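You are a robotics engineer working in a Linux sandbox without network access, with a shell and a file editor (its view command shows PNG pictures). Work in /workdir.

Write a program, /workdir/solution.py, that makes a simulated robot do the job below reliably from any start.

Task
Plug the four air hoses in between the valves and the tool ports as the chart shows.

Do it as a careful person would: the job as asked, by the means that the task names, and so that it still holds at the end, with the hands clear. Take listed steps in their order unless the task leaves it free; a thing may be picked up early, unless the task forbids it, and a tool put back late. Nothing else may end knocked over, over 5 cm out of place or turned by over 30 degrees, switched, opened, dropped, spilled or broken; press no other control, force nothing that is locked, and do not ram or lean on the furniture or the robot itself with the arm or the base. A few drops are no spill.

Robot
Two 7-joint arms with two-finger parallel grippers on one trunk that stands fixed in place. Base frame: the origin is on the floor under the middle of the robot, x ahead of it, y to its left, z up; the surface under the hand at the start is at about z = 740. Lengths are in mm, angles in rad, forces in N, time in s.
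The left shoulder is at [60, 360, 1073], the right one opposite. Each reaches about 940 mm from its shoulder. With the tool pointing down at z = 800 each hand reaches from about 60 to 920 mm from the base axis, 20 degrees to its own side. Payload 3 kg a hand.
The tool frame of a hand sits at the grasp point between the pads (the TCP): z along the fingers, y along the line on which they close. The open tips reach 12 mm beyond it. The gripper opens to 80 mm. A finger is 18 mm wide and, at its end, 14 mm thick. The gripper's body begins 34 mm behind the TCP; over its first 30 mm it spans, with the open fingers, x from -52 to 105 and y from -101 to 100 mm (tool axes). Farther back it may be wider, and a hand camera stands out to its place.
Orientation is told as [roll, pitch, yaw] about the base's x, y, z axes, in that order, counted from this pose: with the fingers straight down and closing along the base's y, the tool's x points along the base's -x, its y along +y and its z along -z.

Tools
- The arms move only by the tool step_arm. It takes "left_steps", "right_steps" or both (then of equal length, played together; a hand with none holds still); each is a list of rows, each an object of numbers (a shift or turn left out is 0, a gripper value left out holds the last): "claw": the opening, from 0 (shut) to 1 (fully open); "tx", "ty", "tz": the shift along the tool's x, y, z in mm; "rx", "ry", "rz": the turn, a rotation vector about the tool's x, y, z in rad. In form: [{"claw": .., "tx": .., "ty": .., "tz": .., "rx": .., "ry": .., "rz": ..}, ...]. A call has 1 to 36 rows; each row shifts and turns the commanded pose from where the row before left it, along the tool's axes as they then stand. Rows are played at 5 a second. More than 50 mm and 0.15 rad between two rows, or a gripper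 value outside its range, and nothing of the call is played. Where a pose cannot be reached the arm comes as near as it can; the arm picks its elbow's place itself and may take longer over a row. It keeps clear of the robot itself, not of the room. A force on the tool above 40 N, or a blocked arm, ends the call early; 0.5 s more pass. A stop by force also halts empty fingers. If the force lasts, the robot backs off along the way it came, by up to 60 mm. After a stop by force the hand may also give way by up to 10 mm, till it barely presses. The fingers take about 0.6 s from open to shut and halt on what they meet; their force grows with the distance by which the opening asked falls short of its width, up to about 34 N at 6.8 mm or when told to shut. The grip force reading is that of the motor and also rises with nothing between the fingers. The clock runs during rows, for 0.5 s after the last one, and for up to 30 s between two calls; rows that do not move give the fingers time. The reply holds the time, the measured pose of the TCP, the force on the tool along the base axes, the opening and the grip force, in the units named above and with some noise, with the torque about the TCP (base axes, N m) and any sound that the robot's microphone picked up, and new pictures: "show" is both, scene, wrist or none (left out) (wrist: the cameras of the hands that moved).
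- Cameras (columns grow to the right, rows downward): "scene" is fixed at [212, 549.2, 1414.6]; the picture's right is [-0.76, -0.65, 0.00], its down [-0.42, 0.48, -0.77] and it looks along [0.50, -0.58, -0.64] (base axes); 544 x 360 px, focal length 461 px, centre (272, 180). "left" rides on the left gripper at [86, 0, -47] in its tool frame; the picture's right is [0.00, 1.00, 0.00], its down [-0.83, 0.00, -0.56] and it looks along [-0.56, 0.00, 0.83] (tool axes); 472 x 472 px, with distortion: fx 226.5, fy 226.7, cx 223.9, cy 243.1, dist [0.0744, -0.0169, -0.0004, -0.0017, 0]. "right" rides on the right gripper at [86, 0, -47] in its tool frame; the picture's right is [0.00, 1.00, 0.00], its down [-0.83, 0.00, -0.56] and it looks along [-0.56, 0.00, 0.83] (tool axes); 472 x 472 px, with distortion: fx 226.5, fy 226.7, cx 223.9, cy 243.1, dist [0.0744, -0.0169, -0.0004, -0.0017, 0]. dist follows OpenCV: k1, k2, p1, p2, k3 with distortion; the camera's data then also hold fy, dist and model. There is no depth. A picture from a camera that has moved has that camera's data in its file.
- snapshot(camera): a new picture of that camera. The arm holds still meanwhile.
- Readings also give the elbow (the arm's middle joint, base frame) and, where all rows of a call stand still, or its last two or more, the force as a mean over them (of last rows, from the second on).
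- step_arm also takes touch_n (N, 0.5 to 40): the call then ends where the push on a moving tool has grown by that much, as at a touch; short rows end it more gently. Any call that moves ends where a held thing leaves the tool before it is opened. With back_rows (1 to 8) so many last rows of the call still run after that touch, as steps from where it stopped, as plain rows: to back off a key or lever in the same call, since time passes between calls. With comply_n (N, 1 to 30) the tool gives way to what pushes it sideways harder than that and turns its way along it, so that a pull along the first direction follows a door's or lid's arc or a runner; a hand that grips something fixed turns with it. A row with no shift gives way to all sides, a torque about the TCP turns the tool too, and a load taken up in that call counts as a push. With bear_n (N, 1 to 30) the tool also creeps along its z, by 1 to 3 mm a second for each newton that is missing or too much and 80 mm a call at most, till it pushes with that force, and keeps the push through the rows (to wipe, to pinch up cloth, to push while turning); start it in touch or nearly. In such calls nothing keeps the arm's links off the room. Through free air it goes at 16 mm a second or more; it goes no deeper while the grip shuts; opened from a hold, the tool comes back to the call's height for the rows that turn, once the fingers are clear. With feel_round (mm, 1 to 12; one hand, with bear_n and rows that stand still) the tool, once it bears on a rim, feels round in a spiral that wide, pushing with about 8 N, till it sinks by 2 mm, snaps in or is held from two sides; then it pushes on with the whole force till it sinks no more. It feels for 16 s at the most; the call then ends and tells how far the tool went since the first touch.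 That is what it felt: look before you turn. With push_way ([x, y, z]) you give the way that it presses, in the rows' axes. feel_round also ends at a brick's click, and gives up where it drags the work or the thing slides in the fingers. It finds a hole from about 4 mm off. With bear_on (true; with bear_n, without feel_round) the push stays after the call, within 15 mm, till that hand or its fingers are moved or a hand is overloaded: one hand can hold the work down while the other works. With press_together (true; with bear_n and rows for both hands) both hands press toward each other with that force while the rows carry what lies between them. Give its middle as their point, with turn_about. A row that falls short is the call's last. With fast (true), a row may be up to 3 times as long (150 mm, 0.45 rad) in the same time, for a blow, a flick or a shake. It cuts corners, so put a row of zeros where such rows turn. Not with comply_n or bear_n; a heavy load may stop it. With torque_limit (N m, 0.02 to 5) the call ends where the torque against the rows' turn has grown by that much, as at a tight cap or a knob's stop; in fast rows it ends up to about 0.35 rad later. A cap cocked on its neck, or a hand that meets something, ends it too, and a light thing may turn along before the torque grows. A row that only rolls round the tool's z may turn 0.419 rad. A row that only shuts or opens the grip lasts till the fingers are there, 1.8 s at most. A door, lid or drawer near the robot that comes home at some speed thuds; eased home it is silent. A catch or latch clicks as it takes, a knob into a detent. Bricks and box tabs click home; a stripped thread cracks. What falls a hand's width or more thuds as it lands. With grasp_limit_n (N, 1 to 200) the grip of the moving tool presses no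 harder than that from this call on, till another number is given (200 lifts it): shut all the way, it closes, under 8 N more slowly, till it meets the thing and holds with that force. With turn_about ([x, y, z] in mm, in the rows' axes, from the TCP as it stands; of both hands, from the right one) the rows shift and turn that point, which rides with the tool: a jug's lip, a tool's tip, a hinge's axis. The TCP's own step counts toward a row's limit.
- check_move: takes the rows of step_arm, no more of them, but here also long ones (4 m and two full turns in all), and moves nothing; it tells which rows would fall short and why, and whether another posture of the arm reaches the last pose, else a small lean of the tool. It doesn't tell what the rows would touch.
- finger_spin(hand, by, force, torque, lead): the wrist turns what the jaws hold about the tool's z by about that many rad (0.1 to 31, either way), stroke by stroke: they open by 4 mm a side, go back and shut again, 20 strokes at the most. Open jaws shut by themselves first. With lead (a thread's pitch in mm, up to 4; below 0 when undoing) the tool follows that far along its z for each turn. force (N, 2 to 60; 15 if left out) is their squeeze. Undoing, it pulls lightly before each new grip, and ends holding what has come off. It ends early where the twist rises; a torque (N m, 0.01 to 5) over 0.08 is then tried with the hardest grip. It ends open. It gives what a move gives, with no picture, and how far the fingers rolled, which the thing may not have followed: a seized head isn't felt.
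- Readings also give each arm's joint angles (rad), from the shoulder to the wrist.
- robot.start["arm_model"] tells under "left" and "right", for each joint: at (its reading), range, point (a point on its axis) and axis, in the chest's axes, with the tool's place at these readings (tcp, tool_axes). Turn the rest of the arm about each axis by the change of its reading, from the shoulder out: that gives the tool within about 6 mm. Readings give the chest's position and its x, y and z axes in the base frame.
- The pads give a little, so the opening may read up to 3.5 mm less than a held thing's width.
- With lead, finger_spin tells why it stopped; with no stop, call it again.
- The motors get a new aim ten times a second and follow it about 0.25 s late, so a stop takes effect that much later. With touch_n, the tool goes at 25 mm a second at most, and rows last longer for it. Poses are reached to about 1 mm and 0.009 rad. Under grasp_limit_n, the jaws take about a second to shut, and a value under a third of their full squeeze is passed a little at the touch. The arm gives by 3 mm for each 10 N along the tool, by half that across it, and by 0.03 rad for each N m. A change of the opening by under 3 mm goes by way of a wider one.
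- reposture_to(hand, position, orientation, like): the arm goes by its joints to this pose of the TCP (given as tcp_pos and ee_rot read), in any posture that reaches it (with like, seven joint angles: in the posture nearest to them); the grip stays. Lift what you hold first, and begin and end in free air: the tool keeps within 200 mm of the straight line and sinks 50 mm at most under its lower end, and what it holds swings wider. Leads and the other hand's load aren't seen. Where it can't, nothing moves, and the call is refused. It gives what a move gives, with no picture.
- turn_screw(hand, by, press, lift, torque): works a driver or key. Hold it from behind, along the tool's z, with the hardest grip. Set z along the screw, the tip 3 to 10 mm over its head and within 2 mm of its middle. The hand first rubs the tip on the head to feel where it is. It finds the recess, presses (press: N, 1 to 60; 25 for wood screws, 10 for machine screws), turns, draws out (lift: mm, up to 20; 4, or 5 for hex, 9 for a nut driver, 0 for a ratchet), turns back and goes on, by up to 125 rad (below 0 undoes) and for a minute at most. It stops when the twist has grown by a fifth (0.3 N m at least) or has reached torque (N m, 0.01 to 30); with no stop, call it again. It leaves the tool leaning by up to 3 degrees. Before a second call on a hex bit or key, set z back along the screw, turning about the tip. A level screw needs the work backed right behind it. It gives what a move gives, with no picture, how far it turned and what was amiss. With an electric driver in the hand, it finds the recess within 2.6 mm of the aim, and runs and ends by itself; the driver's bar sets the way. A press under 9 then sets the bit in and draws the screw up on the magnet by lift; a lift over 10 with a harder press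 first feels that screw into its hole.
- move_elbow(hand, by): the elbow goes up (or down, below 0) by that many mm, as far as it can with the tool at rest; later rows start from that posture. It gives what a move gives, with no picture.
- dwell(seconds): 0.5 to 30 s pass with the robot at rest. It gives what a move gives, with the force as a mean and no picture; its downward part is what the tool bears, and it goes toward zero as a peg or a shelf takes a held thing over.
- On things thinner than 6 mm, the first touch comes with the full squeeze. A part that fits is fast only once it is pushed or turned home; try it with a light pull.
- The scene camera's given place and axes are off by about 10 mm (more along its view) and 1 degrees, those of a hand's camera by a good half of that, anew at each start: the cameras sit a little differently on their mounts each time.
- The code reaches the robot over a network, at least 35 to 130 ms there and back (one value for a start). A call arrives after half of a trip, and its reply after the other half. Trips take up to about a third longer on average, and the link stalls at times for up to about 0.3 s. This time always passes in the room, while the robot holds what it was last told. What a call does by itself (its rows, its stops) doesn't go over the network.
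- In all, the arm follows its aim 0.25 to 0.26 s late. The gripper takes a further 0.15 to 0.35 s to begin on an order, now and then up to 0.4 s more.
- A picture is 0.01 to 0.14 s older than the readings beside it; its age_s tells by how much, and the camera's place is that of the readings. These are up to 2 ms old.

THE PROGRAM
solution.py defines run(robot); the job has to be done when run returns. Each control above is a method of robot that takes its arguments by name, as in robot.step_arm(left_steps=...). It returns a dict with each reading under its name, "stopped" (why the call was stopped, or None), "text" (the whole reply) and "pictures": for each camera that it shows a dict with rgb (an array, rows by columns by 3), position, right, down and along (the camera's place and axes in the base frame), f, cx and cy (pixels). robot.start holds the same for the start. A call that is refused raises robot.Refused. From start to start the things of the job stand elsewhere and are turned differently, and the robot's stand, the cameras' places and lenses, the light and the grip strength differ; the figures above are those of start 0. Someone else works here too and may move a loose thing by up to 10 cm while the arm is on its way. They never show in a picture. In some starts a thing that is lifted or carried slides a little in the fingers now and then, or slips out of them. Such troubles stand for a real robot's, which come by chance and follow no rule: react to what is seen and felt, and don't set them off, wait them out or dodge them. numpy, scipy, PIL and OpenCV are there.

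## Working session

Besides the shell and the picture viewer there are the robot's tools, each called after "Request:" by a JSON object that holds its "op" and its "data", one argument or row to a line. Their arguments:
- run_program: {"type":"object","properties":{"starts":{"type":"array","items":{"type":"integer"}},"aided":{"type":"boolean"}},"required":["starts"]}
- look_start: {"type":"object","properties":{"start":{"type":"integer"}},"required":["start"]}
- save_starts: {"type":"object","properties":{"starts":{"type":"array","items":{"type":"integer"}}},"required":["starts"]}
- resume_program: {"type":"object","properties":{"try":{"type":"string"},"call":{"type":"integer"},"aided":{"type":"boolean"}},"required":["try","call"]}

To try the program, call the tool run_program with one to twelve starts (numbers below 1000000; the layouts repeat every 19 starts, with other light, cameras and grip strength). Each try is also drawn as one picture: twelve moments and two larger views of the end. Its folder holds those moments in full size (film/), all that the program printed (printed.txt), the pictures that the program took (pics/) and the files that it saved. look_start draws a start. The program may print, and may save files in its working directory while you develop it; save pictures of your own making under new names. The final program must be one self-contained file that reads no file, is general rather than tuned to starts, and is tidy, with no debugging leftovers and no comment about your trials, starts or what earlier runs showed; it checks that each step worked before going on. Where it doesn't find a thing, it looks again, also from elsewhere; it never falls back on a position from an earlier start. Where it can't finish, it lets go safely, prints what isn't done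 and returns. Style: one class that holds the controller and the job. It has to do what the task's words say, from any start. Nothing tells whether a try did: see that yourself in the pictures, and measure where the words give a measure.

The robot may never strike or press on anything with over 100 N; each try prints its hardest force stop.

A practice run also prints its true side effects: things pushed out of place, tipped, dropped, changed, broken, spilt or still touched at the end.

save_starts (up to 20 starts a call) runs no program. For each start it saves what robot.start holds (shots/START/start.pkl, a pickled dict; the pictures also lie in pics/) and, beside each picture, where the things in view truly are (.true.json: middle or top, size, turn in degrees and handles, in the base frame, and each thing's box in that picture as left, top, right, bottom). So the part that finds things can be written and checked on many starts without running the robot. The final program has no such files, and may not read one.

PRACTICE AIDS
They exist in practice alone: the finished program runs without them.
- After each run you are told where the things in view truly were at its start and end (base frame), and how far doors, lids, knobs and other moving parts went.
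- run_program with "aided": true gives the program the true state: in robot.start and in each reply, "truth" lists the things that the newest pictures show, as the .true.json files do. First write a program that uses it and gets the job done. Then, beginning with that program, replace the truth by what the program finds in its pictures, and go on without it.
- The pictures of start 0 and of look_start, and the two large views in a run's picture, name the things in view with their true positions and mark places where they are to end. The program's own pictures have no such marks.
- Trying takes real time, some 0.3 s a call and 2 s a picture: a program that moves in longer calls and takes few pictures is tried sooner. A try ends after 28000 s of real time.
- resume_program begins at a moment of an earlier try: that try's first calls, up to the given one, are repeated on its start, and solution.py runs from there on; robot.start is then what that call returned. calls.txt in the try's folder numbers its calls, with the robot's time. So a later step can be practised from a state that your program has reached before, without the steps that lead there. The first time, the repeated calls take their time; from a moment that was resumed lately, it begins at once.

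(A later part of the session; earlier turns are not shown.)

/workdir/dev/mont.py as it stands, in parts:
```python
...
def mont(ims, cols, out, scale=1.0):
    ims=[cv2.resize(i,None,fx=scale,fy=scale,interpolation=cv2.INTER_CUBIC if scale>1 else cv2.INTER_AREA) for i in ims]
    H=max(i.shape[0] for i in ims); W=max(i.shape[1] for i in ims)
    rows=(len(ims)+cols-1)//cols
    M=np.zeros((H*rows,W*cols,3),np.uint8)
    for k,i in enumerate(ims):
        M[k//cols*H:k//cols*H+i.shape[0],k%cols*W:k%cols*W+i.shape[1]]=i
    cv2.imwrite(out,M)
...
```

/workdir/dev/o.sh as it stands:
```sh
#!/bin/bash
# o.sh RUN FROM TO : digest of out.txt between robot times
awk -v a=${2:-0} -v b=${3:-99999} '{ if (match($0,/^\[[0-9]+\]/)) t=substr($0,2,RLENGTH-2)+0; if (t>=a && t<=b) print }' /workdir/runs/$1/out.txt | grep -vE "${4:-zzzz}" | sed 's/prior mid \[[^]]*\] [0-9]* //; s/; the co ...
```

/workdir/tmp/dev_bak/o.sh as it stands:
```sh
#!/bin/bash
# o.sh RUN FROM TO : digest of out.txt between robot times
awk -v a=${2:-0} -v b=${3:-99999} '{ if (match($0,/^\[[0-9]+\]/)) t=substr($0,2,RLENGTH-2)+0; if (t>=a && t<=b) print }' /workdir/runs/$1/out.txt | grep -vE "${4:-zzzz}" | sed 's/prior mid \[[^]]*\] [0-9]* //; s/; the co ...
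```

```bash
cd /workdir && cat src/20_cam.py src/30_survey.py src/40_plug.py
```

```text
    # ------------------------------------------------------------------ cameras

    def make_view(self, camera, picture):
        u, _, vt = np.linalg.svd(np.array([picture["right"], picture["down"], picture["along"]]).T)
        lens = np.array([[picture["f"], 0, picture["cx"]],
                         [0, picture.get("fy", picture["f"]), picture["cy"]], [0, 0, 1]], float)
        view = Record(camera=camera, rgb=np.asarray(picture["rgb"]), lens=lens, maps={},
                      dist=np.array(picture.get("dist", np.zeros(5)), float),
                      given=(np.array(picture["position"], float), u @ vt))
        if camera in HANDS:
            view.tool, view.width = self.pose(camera), self.state[camera + "_width"]
        return self.remount(view, self.mount.get(camera, np.zeros(6)))

    @staticmethod
    def remount(view, mount):
        p, axes = view.given
        view.p, view.axes = p + axes @ mount[:3], axes @ Rotation.from_rotvec(mount[3:]).as_matrix()
        return view

    @staticmethod
    def project(view, points):
        """Pixels of points; those behind the camera land outside the picture."""
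        q = (np.asarray(points) - view.p) @ view.axes
        depth = np.maximum(q[..., 2], 1e-3)
        x, y = np.clip(q[..., 0] / depth, -1.8, 1.8), np.clip(q[..., 1] / depth, -1.8, 1.8)
        k1, k2, p1, p2, k3 = view.dist
        r = x * x + y * y
        bounded = np.minimum(r, 2.4)
        f = 1 + bounded * (k1 + bounded * (k2 + bounded * k3))
        return np.stack([(x * f + 2 * p1 * x * y + p2 * (r + 2 * x * x)) * view.lens[0, 0] + view.lens[0, 2],
                         (y * f + p1 * (r + 2 * y * y) + 2 * p2 * x * y) * view.lens[1, 1] + view.lens[1, 2]], -1)

    @staticmethod
    def undistort(view, pixels):
        return cv2.undistortPoints(np.asarray(pixels, float).reshape(-1, 1, 2), view.lens, view.dist)[:, 0]

    def rays(self, view, pixels):
        flat = self.undistort(view, pixels)
        return self.unit(np.c_[flat, np.ones(len(flat))] @ view.axes.T)

    def on_plane(self, view, pixels, z):
        d = self.rays(view, pixels)
        return view.p + d * ((z - view.p[2]) / np.minimum(d[:, 2], -1e-3))[:, None]

    @staticmethod
    def sample(image, pixels, outside=0.0):
        flat = np.asarray(pixels, np.float32).reshape(-1, 2)
        count = len(flat)
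        grid = np.pad(flat, ((0, -count % 256), (0, 0))).reshape(-1, 256, 2)
        values = cv2.remap(image, grid, None, cv2.INTER_LINEAR, borderValue=[outside] * 4)
        return values.reshape(-1, *image.shape[2:])[:count].reshape(np.shape(pixels)[:-1] + image.shape[2:])

    def colour_map(self, view, name):
        """How much each pixel looks like the named colour, from 0 to 1."""
        if name not in view.maps:
            rgb = view.rgb.astype(np.float32)
            top = rgb.max(2)
            greyish = (rgb.min(2) > 0.6 * top) & (top >= np.percentile(top, 60))
            white = np.median(rgb[greyish], 0) if greyish.any() else np.full(3, 150.0, np.float32)
            r, g, b = np.moveaxis(rgb / white, 2, 0)
            top = np.maximum(np.maximum(r, g), b)
            ramp = lambda value, low, high: np.clip((value - low) / (high - low), 0, 1).astype(np.float32)
            view.maps.update(
                grey=(r + g + b) / 3,
                white=np.minimum(np.minimum(r, g), b),
                red=ramp((r - np.maximum(g, b)) / (r + 0.08), 0.12, 0.5),
                yellow=ramp((np.minimum(r, 1.25 * g) - b) / (r + 0.08), 0.15, 0.65) * ramp(r / (g + 0.01), 0.85, 1.0)
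                * ramp(g / (r + 0.01), 0.5, 0.65),
                blue=ramp((b - np.maximum(r, g)) / (b + 0.08), 0.08, 0.33),
                green=ramp((g - np.maximum(r, b)) / (g + 0.08), 0.08, 0.24),
                black=ramp(top, 0.55, 0.2) * ramp((top - np.minimum(np.minimum(r, g), b)) / (top + 0.15), 0.4, 0.2))
        return view.maps[name]

    # ------------------------------------------------------------------ the blocks and the chart

    def on_block(self, name, points, pose=None):
        pose = self.blocks[name] if pose is None else pose
        return Rotation.from_rotvec([0, 0, pose[3]]).apply(np.reshape(points, (-1, 3))).reshape(np.shape(points)) + pose[:3]

    @staticmethod
    def label_corners(name):
        block = BLOCKS[name]
        return np.array([[[sx * block.label[0] / 2, (1.5 - i) * block.pitch + sy * block.label[1] / 2, block.label_z]
                          for sx, sy in ((1, 1), (1, -1), (-1, -1), (-1, 1))] for i in range(4)])

    def socket(self, name, index):
        block = BLOCKS[name]
        return self.on_block(name, [block.socket_x, (1.5 - index) * block.pitch, SOCKET_TOP])

    def green_block(self, view):
        """The middle of the green block as this view shows it, or None."""
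        mask = cv2.morphologyEx((self.colour_map(view, "green") > 0.5).astype(np.uint8), cv2.MORPH_CLOSE, np.ones((7, 7)))
        for outline in sorted(cv2.findContours(mask, cv2.RETR_EXTERNAL, cv2.CHAIN_APPROX_NONE)[0], key=len, reverse=True)[:4]:
            points = self.on_plane(view, outline[:, 0], self.table + BLOCK_TOP)
            middle, size, _ = cv2.minAreaRect(points[:, :2].astype(np.float32))
            if 200 < max(size) < 420 and 50 < min(size) < 170 and np.hypot(*middle) < 1100:
                return np.array([*middle, self.table + BLOCK_TOP])
        return None

    def match_block(self, view, name, around):
        """The rough pose of a block, from its row of labels in a view from above."""
        block, step = BLOCKS[name], 2.0
        x, y = np.meshgrid(np.arange(-18, 19, step), np.arange(-160, 161, step), indexing="ij")
        beside = np.min([abs(y - (1.5 - i) * block.pitch) for i in range(4)], 0)
        outside = np.maximum(abs(x) - block.label[0] / 2, beside - block.label[1] / 2)
        template = np.where(outside < 0, 0.8, 0.15 if name == "port" else np.where(outside < 5, 0.0, 0.7)).astype(np.float32)
        u, v = np.meshgrid(np.arange(-230, 231, step), np.arange(-330, 331, step), indexing="ij")
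        grid = np.stack([u, v, np.full_like(u, block.label_z)], -1)
        best = (0.0, None)
        for yaw in np.radians(np.arange(-50, 51, 2.0)):
            frame = np.array([around[0], around[1], self.table, yaw])
            flat = self.sample(self.colour_map(view, "white"), self.project(view, self.on_block(name, grid, frame)), 0.7)
            _, score, _, (col, row) = cv2.minMaxLoc(cv2.matchTemplate(flat, template, cv2.TM_CCOEFF_NORMED))
            if score > best[0]:
                best = (score, np.r_[self.on_block(name, [u[row, col] + 18, v[row, col] + 160, 0], frame), yaw])
        return best

    def white_quads(self, view):
        """The corners of all light four-sided patches, to a fraction of a pixel."""
        light, found = self.colour_map(view, "white"), []
        for level in np.arange(0.35, 1.4, 0.1):
            for outline in cv2.findContours((light > level).astype(np.uint8), cv2.RETR_CCOMP, cv2.CHAIN_APPROX_NONE)[0]:
                area = -cv2.contourArea(outline, True)
                if not 250 < area < 12000:
                    continue
                hull = cv2.convexHull(outline)
                quad = cv2.approxPolyDP(hull, 0.025 * cv2.arcLength(hull, True), True)[:, 0].astype(np.float32)
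                if (len(quad) == 4 and min(area, cv2.contourArea(quad)) > 0.9 * cv2.contourArea(hull)
                        and quad.min() > 4 and quad.max() < len(light) - 5
                        and all(np.linalg.norm(quad.mean(0) - other.mean(0)) > 6 for other in found)):
                    found.append(quad)
        return [self.sharpen_quad(view, self.sharpen_quad(view, quad)) for quad in found]

    def sharpen_quad(self, view, quad):
        lines, across = [], np.arange(-2.5, 2.51, 0.25)
        for a, b in zip(quad, np.roll(quad, -1, 0)):
            normal = self.unit([b[1] - a[1], a[0] - b[0]])
            normal *= np.sign(normal @ (a - quad.mean(0)))
            along = a + np.linspace(0.15, 0.85, 12)[:, None] * (b - a)
            values = self.sample(self.colour_map(view, "white"), along[:, None] + across[:, None] * normal)
            fall = np.maximum(values[:, :-1] - values[:, 1:], 0) ** 2 + 1e-12
            edge = self.undistort(view, along + (fall @ (across[:-1] + 0.125) / fall.sum(1))[:, None] * normal)
            normal = np.linalg.svd(edge - edge.mean(0))[2][1]
            lines.append([*normal, -normal @ edge.mean(0)])
        corners = np.cross(np.roll(lines, 1, 0), lines)
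        return self.project(view, view.p + corners / corners[:, 2:] @ view.axes.T)

    def adjust(self, views):
        """Fits the mounts of the hand cameras and the poses of the blocks to the corners of the labels."""
        quads = [self.white_quads(view) for view in views]

        def apply(x):
            self.mount = {"left": x[:6], "right": x[6:12]}
            self.blocks = {"valve": x[[12, 13, 14, 15]], "port": x[[16, 17, 14, 18]]}
            for view in views:
                self.remount(view, self.mount[view.camera])
            return np.concatenate([self.on_block(name, self.label_corners(name)) for name in BLOCKS])

        def errors(x):
            labels = apply(x)
            return np.concatenate([(self.project(view, labels[index]) - quad).ravel() for view, index, quad in pairs]
                                  + [0.3 * x[:12] / np.tile([6, 6, 6, 0.01, 0.01, 0.01], 2)])

        x = np.r_[self.mount["left"], self.mount["right"], self.blocks["valve"], self.blocks["port"][[0, 1, 3]]]
        for reach in (24.0, 8.0, 2.5):
            labels, pairs = apply(x), []
            for view, found in zip(views, quads):
                for (index, label), quad in itertools.product(enumerate(labels), found):
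                    seen = self.on_plane(view, quad, label[0, 2])
                    shift = seen.mean(0) - label.mean(0)
                    gaps = np.linalg.norm(label[:, None] + shift - seen, axis=2)
                    if np.linalg.norm(shift) < reach and gaps.min(1).max() < 1.5 + reach / 5:
                        pairs.append((view, index, quad[gaps.argmin(1)]))
            counts = [sum(view.camera == hand and index // 4 == block for view, index, _ in pairs)
                      for hand in HANDS for block in (0, 1)]
            if min(counts) < 4:
                return False
            fit = least_squares(errors, x, loss="soft_l1", f_scale=0.4, x_scale="jac")
            x = fit.x
        apply(x)
        self.table = x[14]
        return np.median(abs(fit.fun)) < 0.6

    def label_pictures(self, views, name):
        """For each label of a block its upright picture, from the view that shows it largest."""
        pictures = []
        for corners in self.on_block(name, self.label_corners(name)):
            down, right = np.meshgrid(np.linspace(0.06, 0.94, 36), np.linspace(0.03, 0.97, 96 if name == "port" else 36), indexing="ij")
            grid = corners[0] + right[..., None] * (corners[1] - corners[0]) + down[..., None] * (corners[3] - corners[0])
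            layers = [self.sample(self.colour_map(view, "grey"), self.project(view, grid)) for view in views]
            pictures.append(np.median([(layer - layer.mean()) / (layer.std() + 1e-6) for layer in layers], 0).astype(np.float32))
        return pictures

    def chart_bars(self, view, colour):
        """The two ends, in reading order, of each straight level bar of that colour."""
        reading, bars = np.cross(view.axes[:, 2], UP), []
        count, parts = cv2.connectedComponents((self.colour_map(view, colour) > 0.4).astype(np.uint8))
        for part in np.flatnonzero(np.bincount(parts.ravel())[1:] > 80) + 1:
            points = self.undistort(view, np.argwhere(parts == part)[:, ::-1])
            axes = np.linalg.svd(points - points.mean(0), full_matrices=False)[2]
            along, across = axes @ (points - points.mean(0)).T
            if along.std() > 10 * across.std():
                ends = points.mean(0) + np.percentile(along, [0.5, 99.5])[:, None] * axes[0]
                bars.append(ends[np.argsort(ends @ (reading @ view.axes)[:2])])
        return bars

    def chart_cells(self, view):
        """For each colour the upright pictures of the number and the word at the ends of its bar."""
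        def cell(transform, left, right, row, half, width):
            grid = np.stack(np.meshgrid(np.linspace(left, right, width), np.linspace(row - half, row + half, 40)), -1)
            flat = cv2.perspectiveTransform(grid, transform)
            return self.project(view, view.p + np.dstack([flat, np.ones(flat.shape[:2])]) @ view.axes.T)

        best = (0.5, None, None)
        for bars in itertools.product(*(self.chart_bars(view, colour) for colour in COLOURS[:3])):
            order = np.argsort([-bar.mean(0) @ view.axes[2, :2] for bar in bars])
            ends = np.concatenate([bars[i] for i in order])
            for black in range(4):
                rows = [row for row in range(4) if row != black]
                model = np.array([[end, row] for row in rows for end in (0.0, 1.0)])
                transform = cv2.findHomography(model, ends)[0]
                if transform is None:
                    continue
                misfit = abs(cv2.perspectiveTransform(model[None], transform)[0] - ends).max() * view.lens[0, 0]
                dark = self.sample(self.colour_map(view, "grey"), cell(transform, 0.05, 0.95, black, 0.2, 40), 1.0)
                score = 1 - np.percentile(dark.min(0), 90) / np.percentile(dark, 90) - 0.05 * misfit
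                if score > best[0]:
                    best = (score, transform, dict(zip([COLOURS[i] for i in order] + ["black"], rows + [black])))
        _, transform, rows = best
        if transform is None:
            return None
        grey = self.colour_map(view, "grey")
        return {"valve": [self.sample(grey, cell(transform, -0.28, -0.04, rows[colour], 0.38, 40)) for colour in COLOURS],
                "port": [self.sample(grey, cell(transform, 0.98, 1.76, rows[colour], 0.45, 110)) for colour in COLOURS]}

    @staticmethod
    def digit_likeness(label, cell):
        """How well two digits match once both are scaled to the same box."""
        shapes = []
        for picture in (label, cell):
            ink = picture < (np.percentile(picture, 3) + np.percentile(picture, 75)) / 2
            count, _, boxes, middles = cv2.connectedComponentsWithStats(ink.astype(np.uint8))
            if count < 2:
                return 0.0
            off_centre = np.linalg.norm(middles[1:] - np.array(picture.shape[::-1]) / 2, axis=1)
            x, y, width, height, _ = boxes[1 + np.argmax(boxes[1:, 4] / (3 + off_centre))]
            shapes.append(cv2.GaussianBlur(cv2.resize(picture[y:y + height, x:x + width], (16, 24)), (0, 0), 1.2).ravel())
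        return np.corrcoef(shapes)[0, 1]

    @staticmethod
    def word_likeness(label, cell):
        """How well the word on a label matches that in a cell of the chart, whatever its size."""
        return max(cv2.matchTemplate(cell, cv2.resize(label[5:-5, 3:-3], (width, height), interpolation=cv2.INTER_AREA),
                                     cv2.TM_CCOEFF_NORMED).max() for width in range(70, 104, 2) for height in range(18, 34, 2))

    def read_chart(self, view, labels):
        """For each colour its valve and its port, or None if this view leaves doubt."""
        cells = self.chart_cells(view)
        if cells is None:
            return None
        chart = {colour: {} for colour in COLOURS}
        for name, likeness in (("valve", self.digit_likeness), ("port", self.word_likeness)):
            scores = np.array([[likeness(label, cell) for label in labels[name]] for cell in cells[name]])
            ranking = sorted((scores[range(4), choice].sum(), choice) for choice in itertools.permutations(range(4)))
            if ranking[-1][0] < 2.2 or ranking[-1][0] - ranking[-2][0] < 0.2:
                return None
            for colour, index in zip(COLOURS, ranking[-1][1]):
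                chart[colour][name] = index
        return chart

    def find_green_block(self):
        for camera, picture in self.robot.start["pictures"].items():
            middle = self.green_block(self.make_view(camera, picture))
            if middle is not None:
                return middle
        for hand, y in itertools.product(HANDS, (50, 300)):
            for view in self.look(hand, np.array([730.0, SIDE[hand] * y, self.table]), [(180, -10, 380)], 1):
                middle = self.green_block(view)
                if middle is not None:
                    return middle
        raise Trouble("the tool ports were not found")

    def survey(self):
        """Finds the blocks and the true places of the hand cameras, and reads the chart."""
        target, views = self.find_green_block() + [-40, 0, 6], []
        for further in (0, 35, -25):
            for hand in HANDS:
                turn = SIDE[hand] * (1 + further / 150)
                views += self.look(hand, target, [(180, -5, 300 + further), (180 + 35 * turn, 0, 280 + further),
                                                  (180 - 65 * turn, 0, 270 + further), (180, 25, 270 + further)], 4)
            for name in BLOCKS:
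                self.blocks[name] = max((self.match_block(view, name, target) for view in views[::4]), key=lambda fit: fit[0])[1]
            if self.adjust(views):
                break
            self.blocks = {}
        else:
            raise Trouble("the blocks were not found")
        labels = {name: self.label_pictures(views, name) for name in BLOCKS}
        for hand, y, turn, distance in (("right", 0, 0, 430), ("left", 120, 0, 400), ("right", -120, 0, 400),
                                        ("left", 300, -15, 430), ("right", -300, 15, 430), ("left", 0, -25, 340)):
            for view in self.look(hand, self.on_block("port", [300, y, 130]), [(180 + turn, 35, distance)], 1):
                self.chart = self.read_chart(view, labels)
                if self.chart:
                    return
        raise Trouble("the chart could not be read")

    # ------------------------------------------------------------------ finding plugs

    def open_sight(self, view):
        """1 where the view is not taken up by the hand's own fingers."""
        if "open" not in view.maps:
            mask, (p, axes) = np.ones(view.rgb.shape[:2], np.float32), view.tool
            for side in (-1, 1):
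                corners = [(x, side * (view.width / 2 + y), z) for x in (-11, 11)
                           for y, z in ((-3, 14), (16, 14), (-3, -14), (2, -40), (28, -40))]
                cv2.fillConvexPoly(mask, cv2.convexHull(self.project(view, p + np.array(corners) @ axes.T).astype(np.int32)), 0)
            view.maps["open"] = mask
        return view.maps["open"]

    def outline_fit(self, view, colour, centres, directions, gap):
        """For each plug pose the contrast across each edge of its outline, and whether the edge is in sight."""
        s, t, u, ds, dt, _, kind = OUTLINE.T
        sight = self.unit(centres - view.p)
        across = self.unit(np.cross(directions, sight))
        towards = np.cross(directions, across)
        slope = (directions * sight).sum(1)[:, None]
        rim = np.where(s == 10.5, u, u * ds * np.sign(slope))
        edges = centres[:, None] + s[:, None] * directions[:, None] + t[:, None] * across[:, None] + rim[..., None] * towards[:, None]
        reach = np.maximum(gap, 0.9 * np.linalg.norm(centres - view.p, axis=1) / view.lens[0, 0])[:, None, None]
        outward = reach * (ds[:, None] * np.cross(sight, across)[:, None] + dt[:, None] * across[:, None])
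        inner, outer = self.project(view, edges - outward), self.project(view, edges + outward)
        tint, grey = self.colour_map(view, colour), self.colour_map(view, "grey")
        tint_in, grey_in, grey_out = self.sample(tint, inner), self.sample(grey, inner), self.sample(grey, outer)
        metal = np.tanh(4 * abs(grey_in - grey_out) / (grey_in + grey_out + 0.2)) * (1 - 0.8 * tint_in)
        if colour == "black":
            coloured = tint_in * np.tanh(1.8 * np.log((grey_out + 0.03) / (grey_in + 0.03)))
        else:
            coloured = tint_in - self.sample(tint, outer)
        return np.where(kind == 0, coloured, metal), self.sample(self.open_sight(view), outer)

    def plug_score(self, views, colour, centres, directions, gap):
        total = weight = 0.0
        for view in views:
            contrast, in_sight = self.outline_fit(view, colour, centres, directions, gap)
            total, weight = total + (contrast * in_sight) @ OUTLINE[:, 5], weight + in_sight @ OUTLINE[:, 5]
        return total / np.maximum(weight, OUTLINE[:, 5].sum() * max(1.0, 0.7 * len(views)))

    def climb(self, score, start, spread, rounds=9):
        """The best parameters near start, by the cross-entropy method. score also takes the edge gap."""
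        mean, cover = np.array(start, float), np.diag(np.square(spread))
        for gap in np.geomspace(2.2, 0.4, rounds):
            trials = self.random.multivariate_normal(mean, cover, 300)
            best = trials[np.argsort(-score(trials, gap))[:30]]
            mean, cover = best.mean(0), 0.9 * np.cov(best.T) + 0.25 * cover
        return mean

    def refine_plug(self, views, colour, centre, direction, lying=False):
        def score(x, gap):
            directions = self.unit(x[:, 3:])
            doubt = 1e-5 * np.square(x[:, :3] - centre).sum(1)
            if lying:
                doubt += 0.002 * np.abs(x[:, 2] - self.table - 8) + 0.15 * np.abs(directions[:, 2])
            return self.plug_score(views, colour, x[:, :3], directions, gap) - doubt

        x = self.climb(score, np.r_[centre, direction], [2.0] * 3 + [0.13] * 3)
        plug = Record(colour=colour, centre=x[:3], direction=self.unit(x[3:]), views=views, lying=lying, seated=False, behind=0.0)
        plug.score = self.certainty(views, plug)
        return plug

    def certainty(self, views, plug):
        """Like plug_score, but low where the sleeve's width or one of its ends does not show."""
        fits = [self.outline_fit(view, plug.colour, plug.centre[None], plug.direction[None], 1.5) for view in views]
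        contrast, in_sight = np.concatenate([fit[0] for fit in fits]), np.concatenate([fit[1] for fit in fits])
        s = OUTLINE[:, 0]
        weakest = min((contrast * in_sight)[:, part].sum() / max(in_sight[:, part].sum(), 1.0)
                      for part in (abs(s) < 9, s == 10.5, s < -9))
        overall = self.plug_score(views, plug.colour, plug.centre[None], plug.direction[None], 1.5)[0]
        return 0.6 * overall + 0.4 * min(overall, weakest)

    def find_plugs(self, views, colour, low, high, lying=False):
        """The plugs of a colour whose sleeves lie in the box from low to high, best first."""
        points = np.stack(np.meshgrid(*(np.arange(a, b, 3.5) for a, b in zip(low, high))), -1).reshape(-1, 3)
        for patch, keep in (([(0, 0)], 20000), ([(0, 0), (4, 2), (-4, -2), (2, -4), (-2, 4)], 1500)):
            votes = 0.0
            for view in views:
                pixels = self.project(view, points[:, None] + np.array(patch) @ view.axes[:, :2].T)
                in_sight = self.sample(self.open_sight(view), pixels)
                votes = votes + (self.sample(self.colour_map(view, colour), pixels) * in_sight + 0.35 * (1 - in_sight)).mean(1)
            best = np.argsort(-votes)[:keep]
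            points = points[best[votes[best] > 0.5 * len(views)]]
            if not len(points):
                return []
        slopes = (0,) if lying else (-85, -65, -45, -22, 0, 25)
        directions = np.array([self.heading(a) * np.cos(e) + UP * np.sin(e) for e in np.radians(slopes)
                               for a in np.arange(0, 360, 360 / round(1 + 17 * np.cos(e)))])
        scores = np.array([self.plug_score(views, colour, points, np.tile(d, (len(points), 1)), 2.5) for d in directions])
        plugs, top = [], scores.max(0)
        for _ in range(5):
            i = top.argmax()
            if top[i] < 0.2:
                break
            top[np.linalg.norm(points - points[i], axis=1) < 14] = 0
            plugs.append(self.refine_plug(views, colour, points[i], directions[scores[:, i].argmax()], lying))
        plugs.sort(key=lambda plug: -plug.score)
        return [plug for i, plug in enumerate(plugs)
                if all(np.linalg.norm(plug.centre - better.centre) > 13 for better in plugs[:i])]

    def check_grip(self, hand):
        """Looks how far the plug has slid along itself in the fingers."""
        grip, view, (p, axes) = self.grip[hand], self.snap(hand), self.pose(hand)
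        basis = np.array([grip.direction, [0, 1, 0], np.cross([0, 1, 0], grip.direction)])
        shifts = np.stack(np.meshgrid(np.arange(-12, 16, 0.5), np.arange(-2, 2.1, 0.5), np.arange(-4, 4.1)), -1).reshape(-1, 3)
        scores = self.plug_score([view], grip.colour, p + (grip.centre + shifts @ basis) @ axes.T,
                                 np.tile(axes @ grip.direction, (len(shifts), 1)), 1.0) - 0.002 * shifts[:, 2] ** 2
        if scores.max() > 0.2:
            grip.centre = grip.centre + shifts[scores.argmax(), 0] * grip.direction

    def covers(self, view, upper, lower):
        """At how many pixels the upper hose interrupts the lower one."""
        pixels = np.argwhere(self.colour_map(view, upper) * self.open_sight(view) > 0.7)[:, ::-1].astype(float)
        if len(pixels):
            pixels = pixels[self.ground(self.on_plane(view, pixels, self.table + 6), 10) < self.table + 1]
        if not len(pixels):
            return 0
        offsets = self.heading(np.arange(0.0, 180, 7.5))[:, None, :2] * np.array([-15, -11, -7, 7, 11, 15])[:, None]
        both_sides = self.sample(self.colour_map(view, lower) * self.open_sight(view), pixels[:, None, None] + offsets)
        return int((np.sort(both_sides, 2)[..., 0].max(1) > 0.45).sum())

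    def hose_points(self, view, colour, plugs):
        """Points of a hose that lies on the table, as soft_things gives them."""
        pixels = np.argwhere(self.colour_map(view, colour) * self.open_sight(view) > 0.6)[:, ::-1]
        points = self.on_plane(view, pixels, self.table + 5) if len(pixels) else np.zeros((0, 3))
        points = points[np.unique(np.round(points / 5), axis=0, return_index=True)[1]]
        to_plug = np.min([np.linalg.norm(points - plug.centre, axis=1) for plug in plugs], 0)
        points = points[(self.ground(points, 8) < self.table + 1) & (to_plug > 19) & (to_plug < 330)]
        return np.concatenate([np.c_[points, np.tile([4.0, 0.15], (len(points), 1))], *map(self.plug_points, plugs)])

    def shows(self, view, colour, points):
        return self.sample(self.colour_map(view, colour), self.project(view, points)) > 0.45

    def strands(self, views, plugs):
        """Pieces of a lying hose that run straight and alone, each told like a plug, with how far behind the nearest one it is."""
        colour, strands = plugs[0].colour, []
        points = self.loose[colour][:, :3]
        for point in points:
            near = points[np.linalg.norm(points - point, axis=1) < 22]
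            middle = near.mean(0)
            ahead = min((plug.centre - middle for plug in plugs), key=np.linalg.norm)
            if len(near) > 6 and 35 < np.linalg.norm(ahead) < 140 and all(np.linalg.norm(middle - other.centre) > 16 for other in strands):
                axes = np.linalg.svd(near[:, :2] - middle[:2])[2]
                length, breadth = np.ptp(near[:, :2] @ axes.T, axis=0)
                if length > 32 and breadth < 12 and all(self.shows(view, colour, middle + np.outer([-3, 0, 4], UP)).any() for view in views):
                    direction = np.r_[axes[0], 0] * np.sign(axes[0] @ ahead[:2])
                    strands.append(Record(colour=colour, centre=middle, direction=direction, lying=True, seated=False,
                                          behind=np.linalg.norm(ahead)))
        return strands
```

```bash
cd /workdir && cat dev/hook.py tmp/ed.py dev/lint.py dev/x3.py dev/x4.py; cat tmp/t13.py; ls runs | tail -20; cat dev/lv.py
```

```text
import pickle, time, traceback
np.set_printoptions(precision=1, suppress=True, linewidth=200)


import builtins
OUT = []
def print(*a):
    OUT.append(' '.join(map(str, a)))
RESUME = None
LIMIT = 7
KEEP = ('posture', 'mount', 'table', 'blocks', 'seated', 'loose', 'side', 'chart', 'grip', 'colour', 'doubt')


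class Counter:
    def __init__(s, robot): s.robot, s.n, s.start, s.Refused = robot, 0, robot.start, robot.Refused
    def __getattr__(s, name):
        def call(**k):
            s.n += 1
            s.last = {'text': 'refused'}; s.last = getattr(s.robot, name)(**k)
            return s.last
        return call


class Dev(HoseJob):
    def check(s, name):
        st = {k: getattr(s, k) for k in KEEP}
        s.marks[s.robot.n] = pickle.dumps(st); s.say('==', name, 'call', s.robot.n)
    def __init__(s, robot):
        super().__init__(Counter(robot)); s.marks = {}
        if RESUME:
            import base64, zlib
            s.robot.n = RESUME[0]; vars(s).update(pickle.loads(zlib.decompress(base64.b64decode(RESUME[1]))))
        s.log = []; s.tag = ''; s.t0 = time.time(); s.checks = 0; s.calls = 0
    def say(s, *a): print(f'[{s.state["clock"]:.0f}]', *a)
    def tplugs(s, col):
        return [(t['centre'], t['yaw'], t['tilt']) for t in s.state.get('truth', []) if t['name'] == col + ' hose plug']
    def snap(s, hand):
        v = super().snap(hand)
        import inspect
        s.log.append(dict(name=inspect.stack()[1].function + '/' + inspect.stack()[2].function, tag=s.tag, cam=hand, pic=s.state['pictures'][hand], st={k: x for k, x in s.state.items() if k not in ('pictures', 'arm_model')}, seated=dict(s.seated)))
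        v.index = len(s.log) - 1; s.views = getattr(s, 'views', [])[-5:] + [v]
        return v
    def reachable(s, ways):
        ok = super().reachable(ways); s.checks += 1
        if not ok: s.say('      unreachable', __import__('re').sub(r'row (\d+)(, \d+)*', r'row \1', s.robot.last['text'].replace(' hand would fall short', '').replace('\n', ' '))[:260], 'of', max(map(len, s.rows(ways, 40, 0.14).values())))
        return ok
    def play(s, rows, **o):
        s.calls += 1; hand = list(rows)[0]
        try: r = super().play(rows, **o)
        except Trouble:
            s.say('SLIP', {h: (s.pose(h)[0], s.state[h + '_width'], s.state[h + '_contact_force']) for h in rows}, s.state['stopped'], s.state.get('heard')); raise
        if o.get('bear_n', 0) > 2 or (r['stopped'] and o.get('touch_n', 9) > 3) or r.get('heard'):
            s.say('   ', hand, {k: v for k, v in o.items() if k not in ('push_way', 'turn_about')}, s.pose(hand)[0], 'F', r[hand + '_contact_force'], r.get('heard') or '', (r['stopped'] or '')[30:110])
        return r
    def check_grip(s, hand):
        g = s.grip[hand]; super().check_grip(hand); p, R = s.pose(hand); s.log[-1]['grip'] = dict(vars(g))
        T = s.tplugs(g.colour); msg = ''
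        if T:
            c, yaw, tilt = min(T, key=lambda t: np.linalg.norm(t[0] - p)); e = (np.array(c) - p) @ R - g.centre - 13.5 * g.direction
            msg = f'err along {e @ g.direction:.1f} across {e @ np.cross([0, 1, 0], g.direction):.1f} tilt {tilt}'
        s.say('   held', f'#{len(s.log)-1} w={s.state[hand + "_width"]} slid', round(float((g.centre - s.usual_grip('').centre) @ g.direction), 1), msg)

    def scene(s):
        s.state.update(s.robot.snapshot(camera='scene'))
    def dump(s):
        pickle.dump(dict(log=s.log, marks=s.marks, mount=s.mount, blocks=s.blocks, table=s.table), open('log.pkl', 'wb'))
        print('real', round(time.time() - s.t0), 'calls', s.calls, 'checks', s.checks, 'views', len(s.log))
def rep(p,old,new):
    p='/workdir/'+p; s=open(p).read(); assert s.count(old)==1,(p,old,s.count(old)); open(p,'w').write(s.replace(old,new))
def method(p,name,new):
    """replace a whole method (with decorator) by new text"""
    import re
    p='/workdir/'+p; s=open(p).read()
    m=re.search(r'(    @staticmethod\n)?    def '+name+r'\(.*?(?=^    (?:def |@|# ---)|^\S|\Z)',s,re.S|re.M); assert m,name
    open(p,'w').write(s[:m.start()]+(new.strip('\n')+'\n\n' if new else '')+s[m.end():])
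import ast,re,glob
src=''.join(open(f).read() for f in sorted(glob.glob('/workdir/src/*.py'))); t=ast.parse(src)
defs={n.name for n in ast.walk(t) if isinstance(n,ast.FunctionDef)}
store={n.attr for n in ast.walk(t) if isinstance(n,ast.Attribute) and isinstance(n.ctx,ast.Store)}
used={n.attr for n in ast.walk(t) if isinstance(n,ast.Attribute) and isinstance(n.value,ast.Name) and n.value.id=='self' and isinstance(n.ctx,ast.Load)}
names={n.id for n in ast.walk(t) if isinstance(n,ast.Name) and isinstance(n.ctx,ast.Load)}
import builtins
bound={n.id for n in ast.walk(t) if isinstance(n,ast.Name) and isinstance(n.ctx,ast.Store)}|{a.arg for n in ast.walk(t) if isinstance(n,ast.arguments) for a in n.args+n.kwonlyargs+[x for x in (n.vararg,n.kwarg) if x]}|defs|set(dir(builtins))|{(a.asname or a.name) for n in ast.walk(t) if isinstance(n,(ast.Import,ast.ImportFrom)) for a in n.names}|{n.name for n in ast.walk(t) if isinstance(n,(ast.ClassDef,ast.ExceptHandler))}
print('undefined',used-defs-store,names-bound,'unused',defs-used-names-{'__init__','run'},{x.id for n in t.body if isinstance(n,ast.Assign) for x in n.targets}-names,'lines',src.count('\n'))

LIMIT = 12
_fin, _pi = Dev.finish, Dev.plug_in
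DROPPED = set()
def drop(s, hand):
    DROPPED.add(s.colour); s.say('DROP', hand, s.held(hand).tip.round()); del s.grip[hand]
    s.play({hand: [{'claw': 0.4}] + [{}] * 8}); s.count = getattr(s, 'count', 0) - 1
    raise Trouble('dropped on purpose')
def fin(s, hand):
    if s.colour not in DROPPED and (len(s.seated) // 2 + MODE(s)) % 2 == 0: drop(s, hand)
    _fin(s, hand)
def pi(s, hand, key, az):
    if s.colour not in DROPPED and len(s.seated) % 2: drop(s, hand)
    _pi(s, hand, key, az)
MODE = lambda s: int(s.robot.start['left_tcp_pos'][0] * 10) % 2
Dev.finish, Dev.plug_in = fin, pi

_so = Dev.set_opening
def so(s, hand, w):
    if w == 0:
        for h in HANDS: s.snap(h)
        s.scene(); s.log.append(dict(name='scene', cam='scene', pic=s.state['pictures']['scene'], st={}, tag=''))
        s.say('at grasp', s.pose(hand)[0], s.tplugs(s.colour), s.state[hand + '_contact_force'])
        _so(s, hand, w); s.say('width', s.state[hand + '_width']); raise RuntimeError('done')
    return _so(s, hand, w)
Dev.set_opening = so
import sys,pickle,re,glob; sys.path.insert(0,'/workdir/dev')
from mont import mont
exec(''.join(open(f).read() for f in sorted(glob.glob('/workdir/src/*.py'))))
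np.set_printoptions(precision=0,suppress=True,linewidth=200)
class R: pass
def load(run):
    D=pickle.load(open(f'/workdir/runs/{run}/log.pkl','rb')); r=R(); r.start=D['log'][0]['st']; s=HoseJob(r)
    s.mount,s.blocks,s.table=D['mount'],D['blocks'],D['table']; return s,D['log']
def view(s,l): s.state.update(l['st']); return s.make_view(l['cam'],l['pic'])
def tp(l,c):
    out=[]
    for t in l['st']['truth']:
        if t['name']==c+' hose plug':
            a=np.radians(t['yaw']-90); e=np.radians(t['tilt']); d=np.array([np.cos(a)*np.sin(e),np.sin(a)*np.sin(e),-np.cos(e)])
            out.append((np.array(t['centre'])-13.5*d,d))
    return out
if __name__=='__main__':
  ims=[]
  for run,idx,c in (('039_start16',(52,53),'red'),('039_start16',(62,63),'red'),('039_start14',(18,19),'blue')):
    s,L=load(run)
    for i in idx:
        v=view(s,L[i]); im=np.ascontiguousarray(v.rgb[...,::-1]); holder=s.other(v.camera); p,axes=s.pose(holder); g=s.usual_grip(c)
        hc,hd=p+axes@g.centre,axes@g.direction
        P=min(tp(L[i],c),key=lambda t:t[0][2]); pl=s.refine_plug([view(s,L[j]) for j in idx],c,P[0],P[1]*[1,1,1])
        for reach,col in ((140,(0,255,0)),(200,(255,255,0)),(240,(255,0,255))):
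            H=s.curve(pl.centre-10*pl.direction,-pl.direction,hc-10*hd,-hd,reach)
            for q in s.project(v,H): cv2.circle(im,(int(q[0]),int(q[1])),1,col,-1)
            if i==idx[0]: print(reach,np.linalg.norm(np.diff(H,axis=0),axis=1).sum(),H[[9,18,27]].ravel(),pl.direction*100)
        ims.append(np.ascontiguousarray(im[::-1,::-1][60:330,120:360]))
  mont(ims,6,'/workdir/tmp/m.png',1)
036_start6
037_start6
038_start7
039_start12
039_start13
039_start14
039_start15
039_start16
039_start17
040_start18
040_start19
040_start20
040_start21
040_start22
040_start24
040_start30
040_start35
040_start4
040_start9
041_start20
import sys,pickle; sys.path.insert(0,'/workdir/dev')
from mont import *
D=pickle.load(open(f'/workdir/runs/{sys.argv[1]}/log.pkl','rb')); L=D['log']
I=[int(a) for a in sys.argv[2:]]
if not I:
    for i,l in enumerate(L): print(i,l['name'],l['cam'],l['st']['clock'],l['tag'])
else:
    ims=[]
    for i in I:
        im=np.ascontiguousarray(L[i]['pic']['rgb'][::-1,::-1,::-1]); cv2.putText(im,str(i),(4,16),0,.6,(0,255,0),2); ims.append(im)
    mont(ims,min(len(ims),4 if len(ims)>6 else 3),'/workdir/tmp/m.png',0.8 if len(ims)>3 else 1)
```

```bash
cd /workdir && grep -n "no way" runs/040_start35/out.txt | head -3; T=$(grep -B40 -m1 "no way was found" runs/040_start35/out.txt | grep -oE "^\[[0-9]+\]" | tail -1 | tr -d '[]'); echo $T; dev/o.sh 040_start35 $((T-170)) $((T+1)) "unreachable [a-z]|File|\^|~|bear_n|held #|RECOVER|plug_in" | head -40; grep -m4 "unreachable [a-z]" <(dev/o.sh 040_start35 $T $((T+5)))
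```

```text
110:Trouble: no way was found for the yellow hose
143:Trouble: no way was found for the yellow hose
176:Trouble: no way was found for the yellow hose
575
[439] SEATED ('valve', 3) True [796]
[439] == black held [] seated 4 call 307
[447] scan left 320 True [40, 41] {'red>yel': 0, 'yel>red': 0} red 638,262,748/214/0.75 608,309,748/213/0.72 yellow 614,138,747/171/0.81 624,193,748/171/0.75
[447] take left yellow [628. 193. 755.] az 171 tilt 42 w 36 angle 48 behind 0 cost 10.2
[464] == yellow held ['left'] seated 4 call 331
[492] hanging [ 715. 293. 1141.] waited 5 #[44, 45, 46] off [-49. 4. -4.] [667. 200. 955.] dir 82 20 0.63 [([667, 201, 955], 20)]
[492] take right yellow [662. 189. 969.] az 225 tilt 66 w 36 angle 48 behind 0 cost 1
[509] == yellow held ['left', 'right'] seated 4 call 361
[515] SLIP {'left': (array([ 669.2, 120.4, 1085.6]), 0, [-0.6, -1.1, -0.5]), 'right': (array([ 729.3, -38.4, 1086.2]), 14.8, [1.4, -1.8, -0.8])} stopped in row 26 (left h
Trouble: the yellow plug slipped in the left hand
[520] == yellow held ['right'] seated 4 call 367
[559] hanging [ 715. -396. 1139.] waited 5 #[50, 51] off [ 7. -16. -52.] [ 723. -314. 905.] dir 277 22 0.58 [([723, -313, 904], 22)]
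[559] take left yellow [ 716. -305. 920.] az 169 tilt 61 w 36 angle 48 behind 0 cost 2.4
[575] == yellow held ['right', 'left'] seated 4 call 405
Trouble: no way was found for the yellow hose
[575] == yellow held ['right', 'left'] seated 4 call 436
Trouble: no way was found for the yellow hose
[575] == yellow held ['right', 'left'] seated 4 call 467
Trouble: no way was found for the yellow hose
[575] == yellow held ['right', 'left'] seated 4 call 498
Trouble: no way was found for the yellow hose
[575] == yellow held ['right', 'left'] seated 4 call 529
Trouble: no way was found for the yellow hose
[575] == yellow held ['right', 'left'] seated 4 call 560
Trouble: no way was found for the yellow hose
 self.work()
 self.attempt(self.recover)
 step(*arguments)
 if s.count > LIMIT: raise RuntimeError('too many')
RuntimeError: too many

real 640 calls 210 checks 244 views 53
[575] unreachable left: row 6 (row 6: the arm is stretched; short by 27 mm and 0.07 rad; another posture of the arm reaches the last pose) of 22
[575] unreachable left: row 6 (row 6: the arm is stretched; short by 27 mm and 0.07 rad; another posture of the arm reaches the last pose) of 22
[575] unreachable left: row 6 (row 6: the arm is stretched; short by 27 mm and 0.07 rad; another posture of the arm reaches the last pose) of 22
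[575] unreachable left: row 6 (row 6: the arm is stretched; short by 27 mm and 0.07 rad; another posture of the arm reaches the last pose) of 22
```

```bash
cd /workdir && grep -n "Trouble" runs/040_start21/out.txt | cut -c1-250; dev/o.sh 040_start21 0 9999 "unreachable [a-z]|File|\^|~|bear_n|held #|RECOVER|plug_in" | grep -B14 -A6 "did not get to its goal" | head -50
```

```text
20:Trouble: the black plug slipped in the left hand
126:Trouble: the yellow plug slipped in the right hand
140:Trouble: the left hand did not get to its goal (stopped in row 29 (left hand): the force on the tool passed its limit at 41 N (the readings are from after the stop); the commanded pose is now the measured one)
[711] SLIP {'right': (array([ 643. , 184.1, 1130.6]), 0.1, [0, -0.2, -0.5]), 'left': (array([ 723.5, 323.9, 1090.8]), 14.8, [-0.5, -0.5, -0.8])} None snap
Trouble: the yellow plug slipped in the right hand
[717] == yellow held ['left'] seated 6 call 539
[741] hanging [ 723. 323. 1090.] waited 17 #[72, 73, 74] off [-65. 36. 17.] [661. 257. 971.] dir 48 17 0.69 [([662, 256, 972], 15)]
[741] take right yellow [654. 248. 986.] az 232 tilt 65 w 36 angle 48 behind 0 cost 1.1
[757] == yellow held ['left', 'right'] seated 6 call 575
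[764] handed over {'left': array([ 722., 375., 1108.]), 'right': array([ 641., 185., 1130.])}
[764] == yellow held ['right'] seated 6 call 581
[777] hanging [ 641. 185. 1130.] waited 5 #[77, 78, 79] off [ 3. -50. -1.] [ 717. 209. 1032.] dir 203 15 0.75 [([717, 209, 1032], 15)]
[777] take left yellow [ 724. 216. 1047.] az 65 tilt 60 w 36 angle 48 behind 0 cost 2.6 unreachable
[802] hanging [ 618. 254. 1074.] waited 5 #[81, 82, 83] off [-0. -1. -1.] [694. 278. 976.] dir 203 15 0.83 [([695, 278, 976], 15)]
[802] take left yellow [701. 285. 991.] az 65 tilt 60 w 36 angle 48 behind 0 cost 2.7
[815] == yellow held ['right', 'left'] seated 6 call 629
[822] left {} [ 650.9 106.5 1120. ] F [0.3, 2.3, 5.7] the force on the tool passed its limit at 41 N (the readings are from after the
Trouble: the left hand did not get to its goal (stopped in row 29 (left hand): the force on the tool passed its limit at 41 N (the readings are from after the stop)
[822] == yellow held ['right', 'left'] seated 6 call 632
[830] carried right [(('valve', 2), 180), (('port', 3), 260)] gap 76
[853] SEATED ('port', 3) True [796]
[853] == yellow held ['left'] seated 7 call 647
[886] SEATED ('valve', 2) True [796]
[886] == yellow held [] seated 8 call 667
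```

```bash
cd /workdir && ls runs/040_start21 && ls runs/040_start21/pics | tail -30 && sed -n '628,636p' runs/040_start21/calls.txt | cut -c1-300; sed -n '136,150p' runs/040_start21/out.txt | cut -c1-250
```

```text
calls.txt
film
film.png
log.pkl
out.txt
pics
printed.txt
solution.py
649_right.json
649_right.png
652_right.json
652_right.png
657_left.json
657_left.png
662_left.json
662_left.png
669_left.json
669_left.png
677_scene.json
677_scene.png
682_right.json
682_right.png
692_scene.json
692_scene.png
702_left.json
702_left.png
712_scene.json
712_scene.png
717_left.json
717_left.png
722_left.json
722_left.png
731_right.json
731_right.png
736_right.json
736_right.png
741_scene.json
741_scene.png
628 813.5 s step_arm
629 814.9 s step_arm
630 815.5 s check_move
631 822.2 s step_arm
632 822.3 s snapshot
633 822.9 s check_move
634 826.2 s step_arm
635 830.0 s step_arm
636 831.0 s step_arm
[802] hanging [ 618.  254. 1074.] waited 5 #[81, 82, 83] off [-0. -1. -1.] [694. 278. 976.] dir 203 15 0.83 [([695.0, 278.0, 976.0], 15)]
[802] take left yellow [701. 285. 991.] az 65 tilt 60 w 36.0 angle 48.0 behind 0 cost 2.7
[815] == yellow held ['right', 'left'] seated 6 call 629
[822]     left {} [ 650.9  106.5 1120. ] F [0.3, 2.3, 5.7]   the force on the tool passed its limit at 41 N (the readings are from after the
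Trouble: the left hand did not get to its goal (stopped in row 29 (left hand): the force on the tool passed its limit at 41 N (the readings are from after the stop); the commanded pose is now the measured one)
[822] RECOVER {'left': 14.8, 'right': 15.0}
[822] == yellow held ['right', 'left'] seated 6 call 632
[830] carried right [(('valve', 2), 180), (('port', 3), 260)] gap 76
[830] plug_in right ('port', 3) 260.0
[831]    held #85 w=15.0 slid 1.5 err along 0.4 across 0.6 tilt 3
[840]     right {'bear_n': 5, 'feel_round': 5} [ 761.7 -170.9  820.8] F [0.4, 1.2, 0.2]   it sank and bears again, or is held from two sides; the commanded pose is now t
[842]     right {'bear_n': 22} [ 762.2 -171.3  814.8] F [-3.2, -0.9, 21.8] snap 
[845]     right {'bear_n': 3} [ 761.9 -171.1  815.5] F [0.2, -1.3, -4.2]  
[846]     right {'bear_n': 10} [ 762.2 -171.3  814.8] F [-4.2, -2.0, 8.4]  
[853] SEATED ('port', 3) True [796.0]
```

```bash
cd /workdir && ls runs/040_start21/pics | grep scene.png | tr '\n' ' '; cat > tmp/t15.py <<'E'
import sys; sys.path.insert(0,'/workdir/dev')
from mont import *
import glob
run=sys.argv[1]; ims=[cv2.imread(f'/workdir/runs/{run}/pics/{a}.png') for a in sys.argv[2:]]
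mont(ims,2,'/workdir/tmp/m.png',1.3)
E
cat dev/mont.py; cat runs/040_start21/pics/657_left.json | head -c 600
```

```text
000_scene.png 166_scene.png 198_scene.png 203_scene.png 255_scene.png 277_scene.png 342_scene.png 388_scene.png 408_scene.png 500_scene.png 519_scene.png 579_scene.png 625_scene.png 677_scene.png 692_scene.png 712_scene.png 741_scene.png import sys, cv2, numpy as np
def mont(ims, cols, out, scale=1.0):
    ims=[cv2.resize(i,None,fx=scale,fy=scale,interpolation=cv2.INTER_CUBIC if scale>1 else cv2.INTER_AREA) for i in ims]
    H=max(i.shape[0] for i in ims); W=max(i.shape[1] for i in ims)
    rows=(len(ims)+cols-1)//cols
    M=np.zeros((H*rows,W*cols,3),np.uint8)
    for k,i in enumerate(ims):
        M[k//cols*H:k//cols*H+i.shape[0],k%cols*W:k%cols*W+i.shape[1]]=i
    cv2.imwrite(out,M)
if __name__=='__main__':
    out,cols,scale=sys.argv[1],int(sys.argv[2]),float(sys.argv[3])
    ims=[]
    for f in sys.argv[4:]:
        im=cv2.imread(f); cv2.putText(im,f.split('/')[-1][:-4],(4,14),0,0.45,(0,255,0),1); ims.append(im)
    mont(ims,cols,out,scale)
{"position": [475.7, 431.6, 1122.8], "right": [0.5729, 0.8197, -0.0004], "down": [0.0864, -0.0599, 0.9945], "along": [0.8151, -0.5698, -0.1052], "f": 226.5, "cx": 223.9, "cy": 243.1, "fy": 226.7, "dist": [0.0744, -0.0169, -0.0004, -0.0017, 0], "model": "radial", "age_s": 0.04}
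```

```bash
cd /workdir && python tmp/t15.py 040_start21 677_scene 682_right 669_left 692_scene
```

```text
(no output)
```

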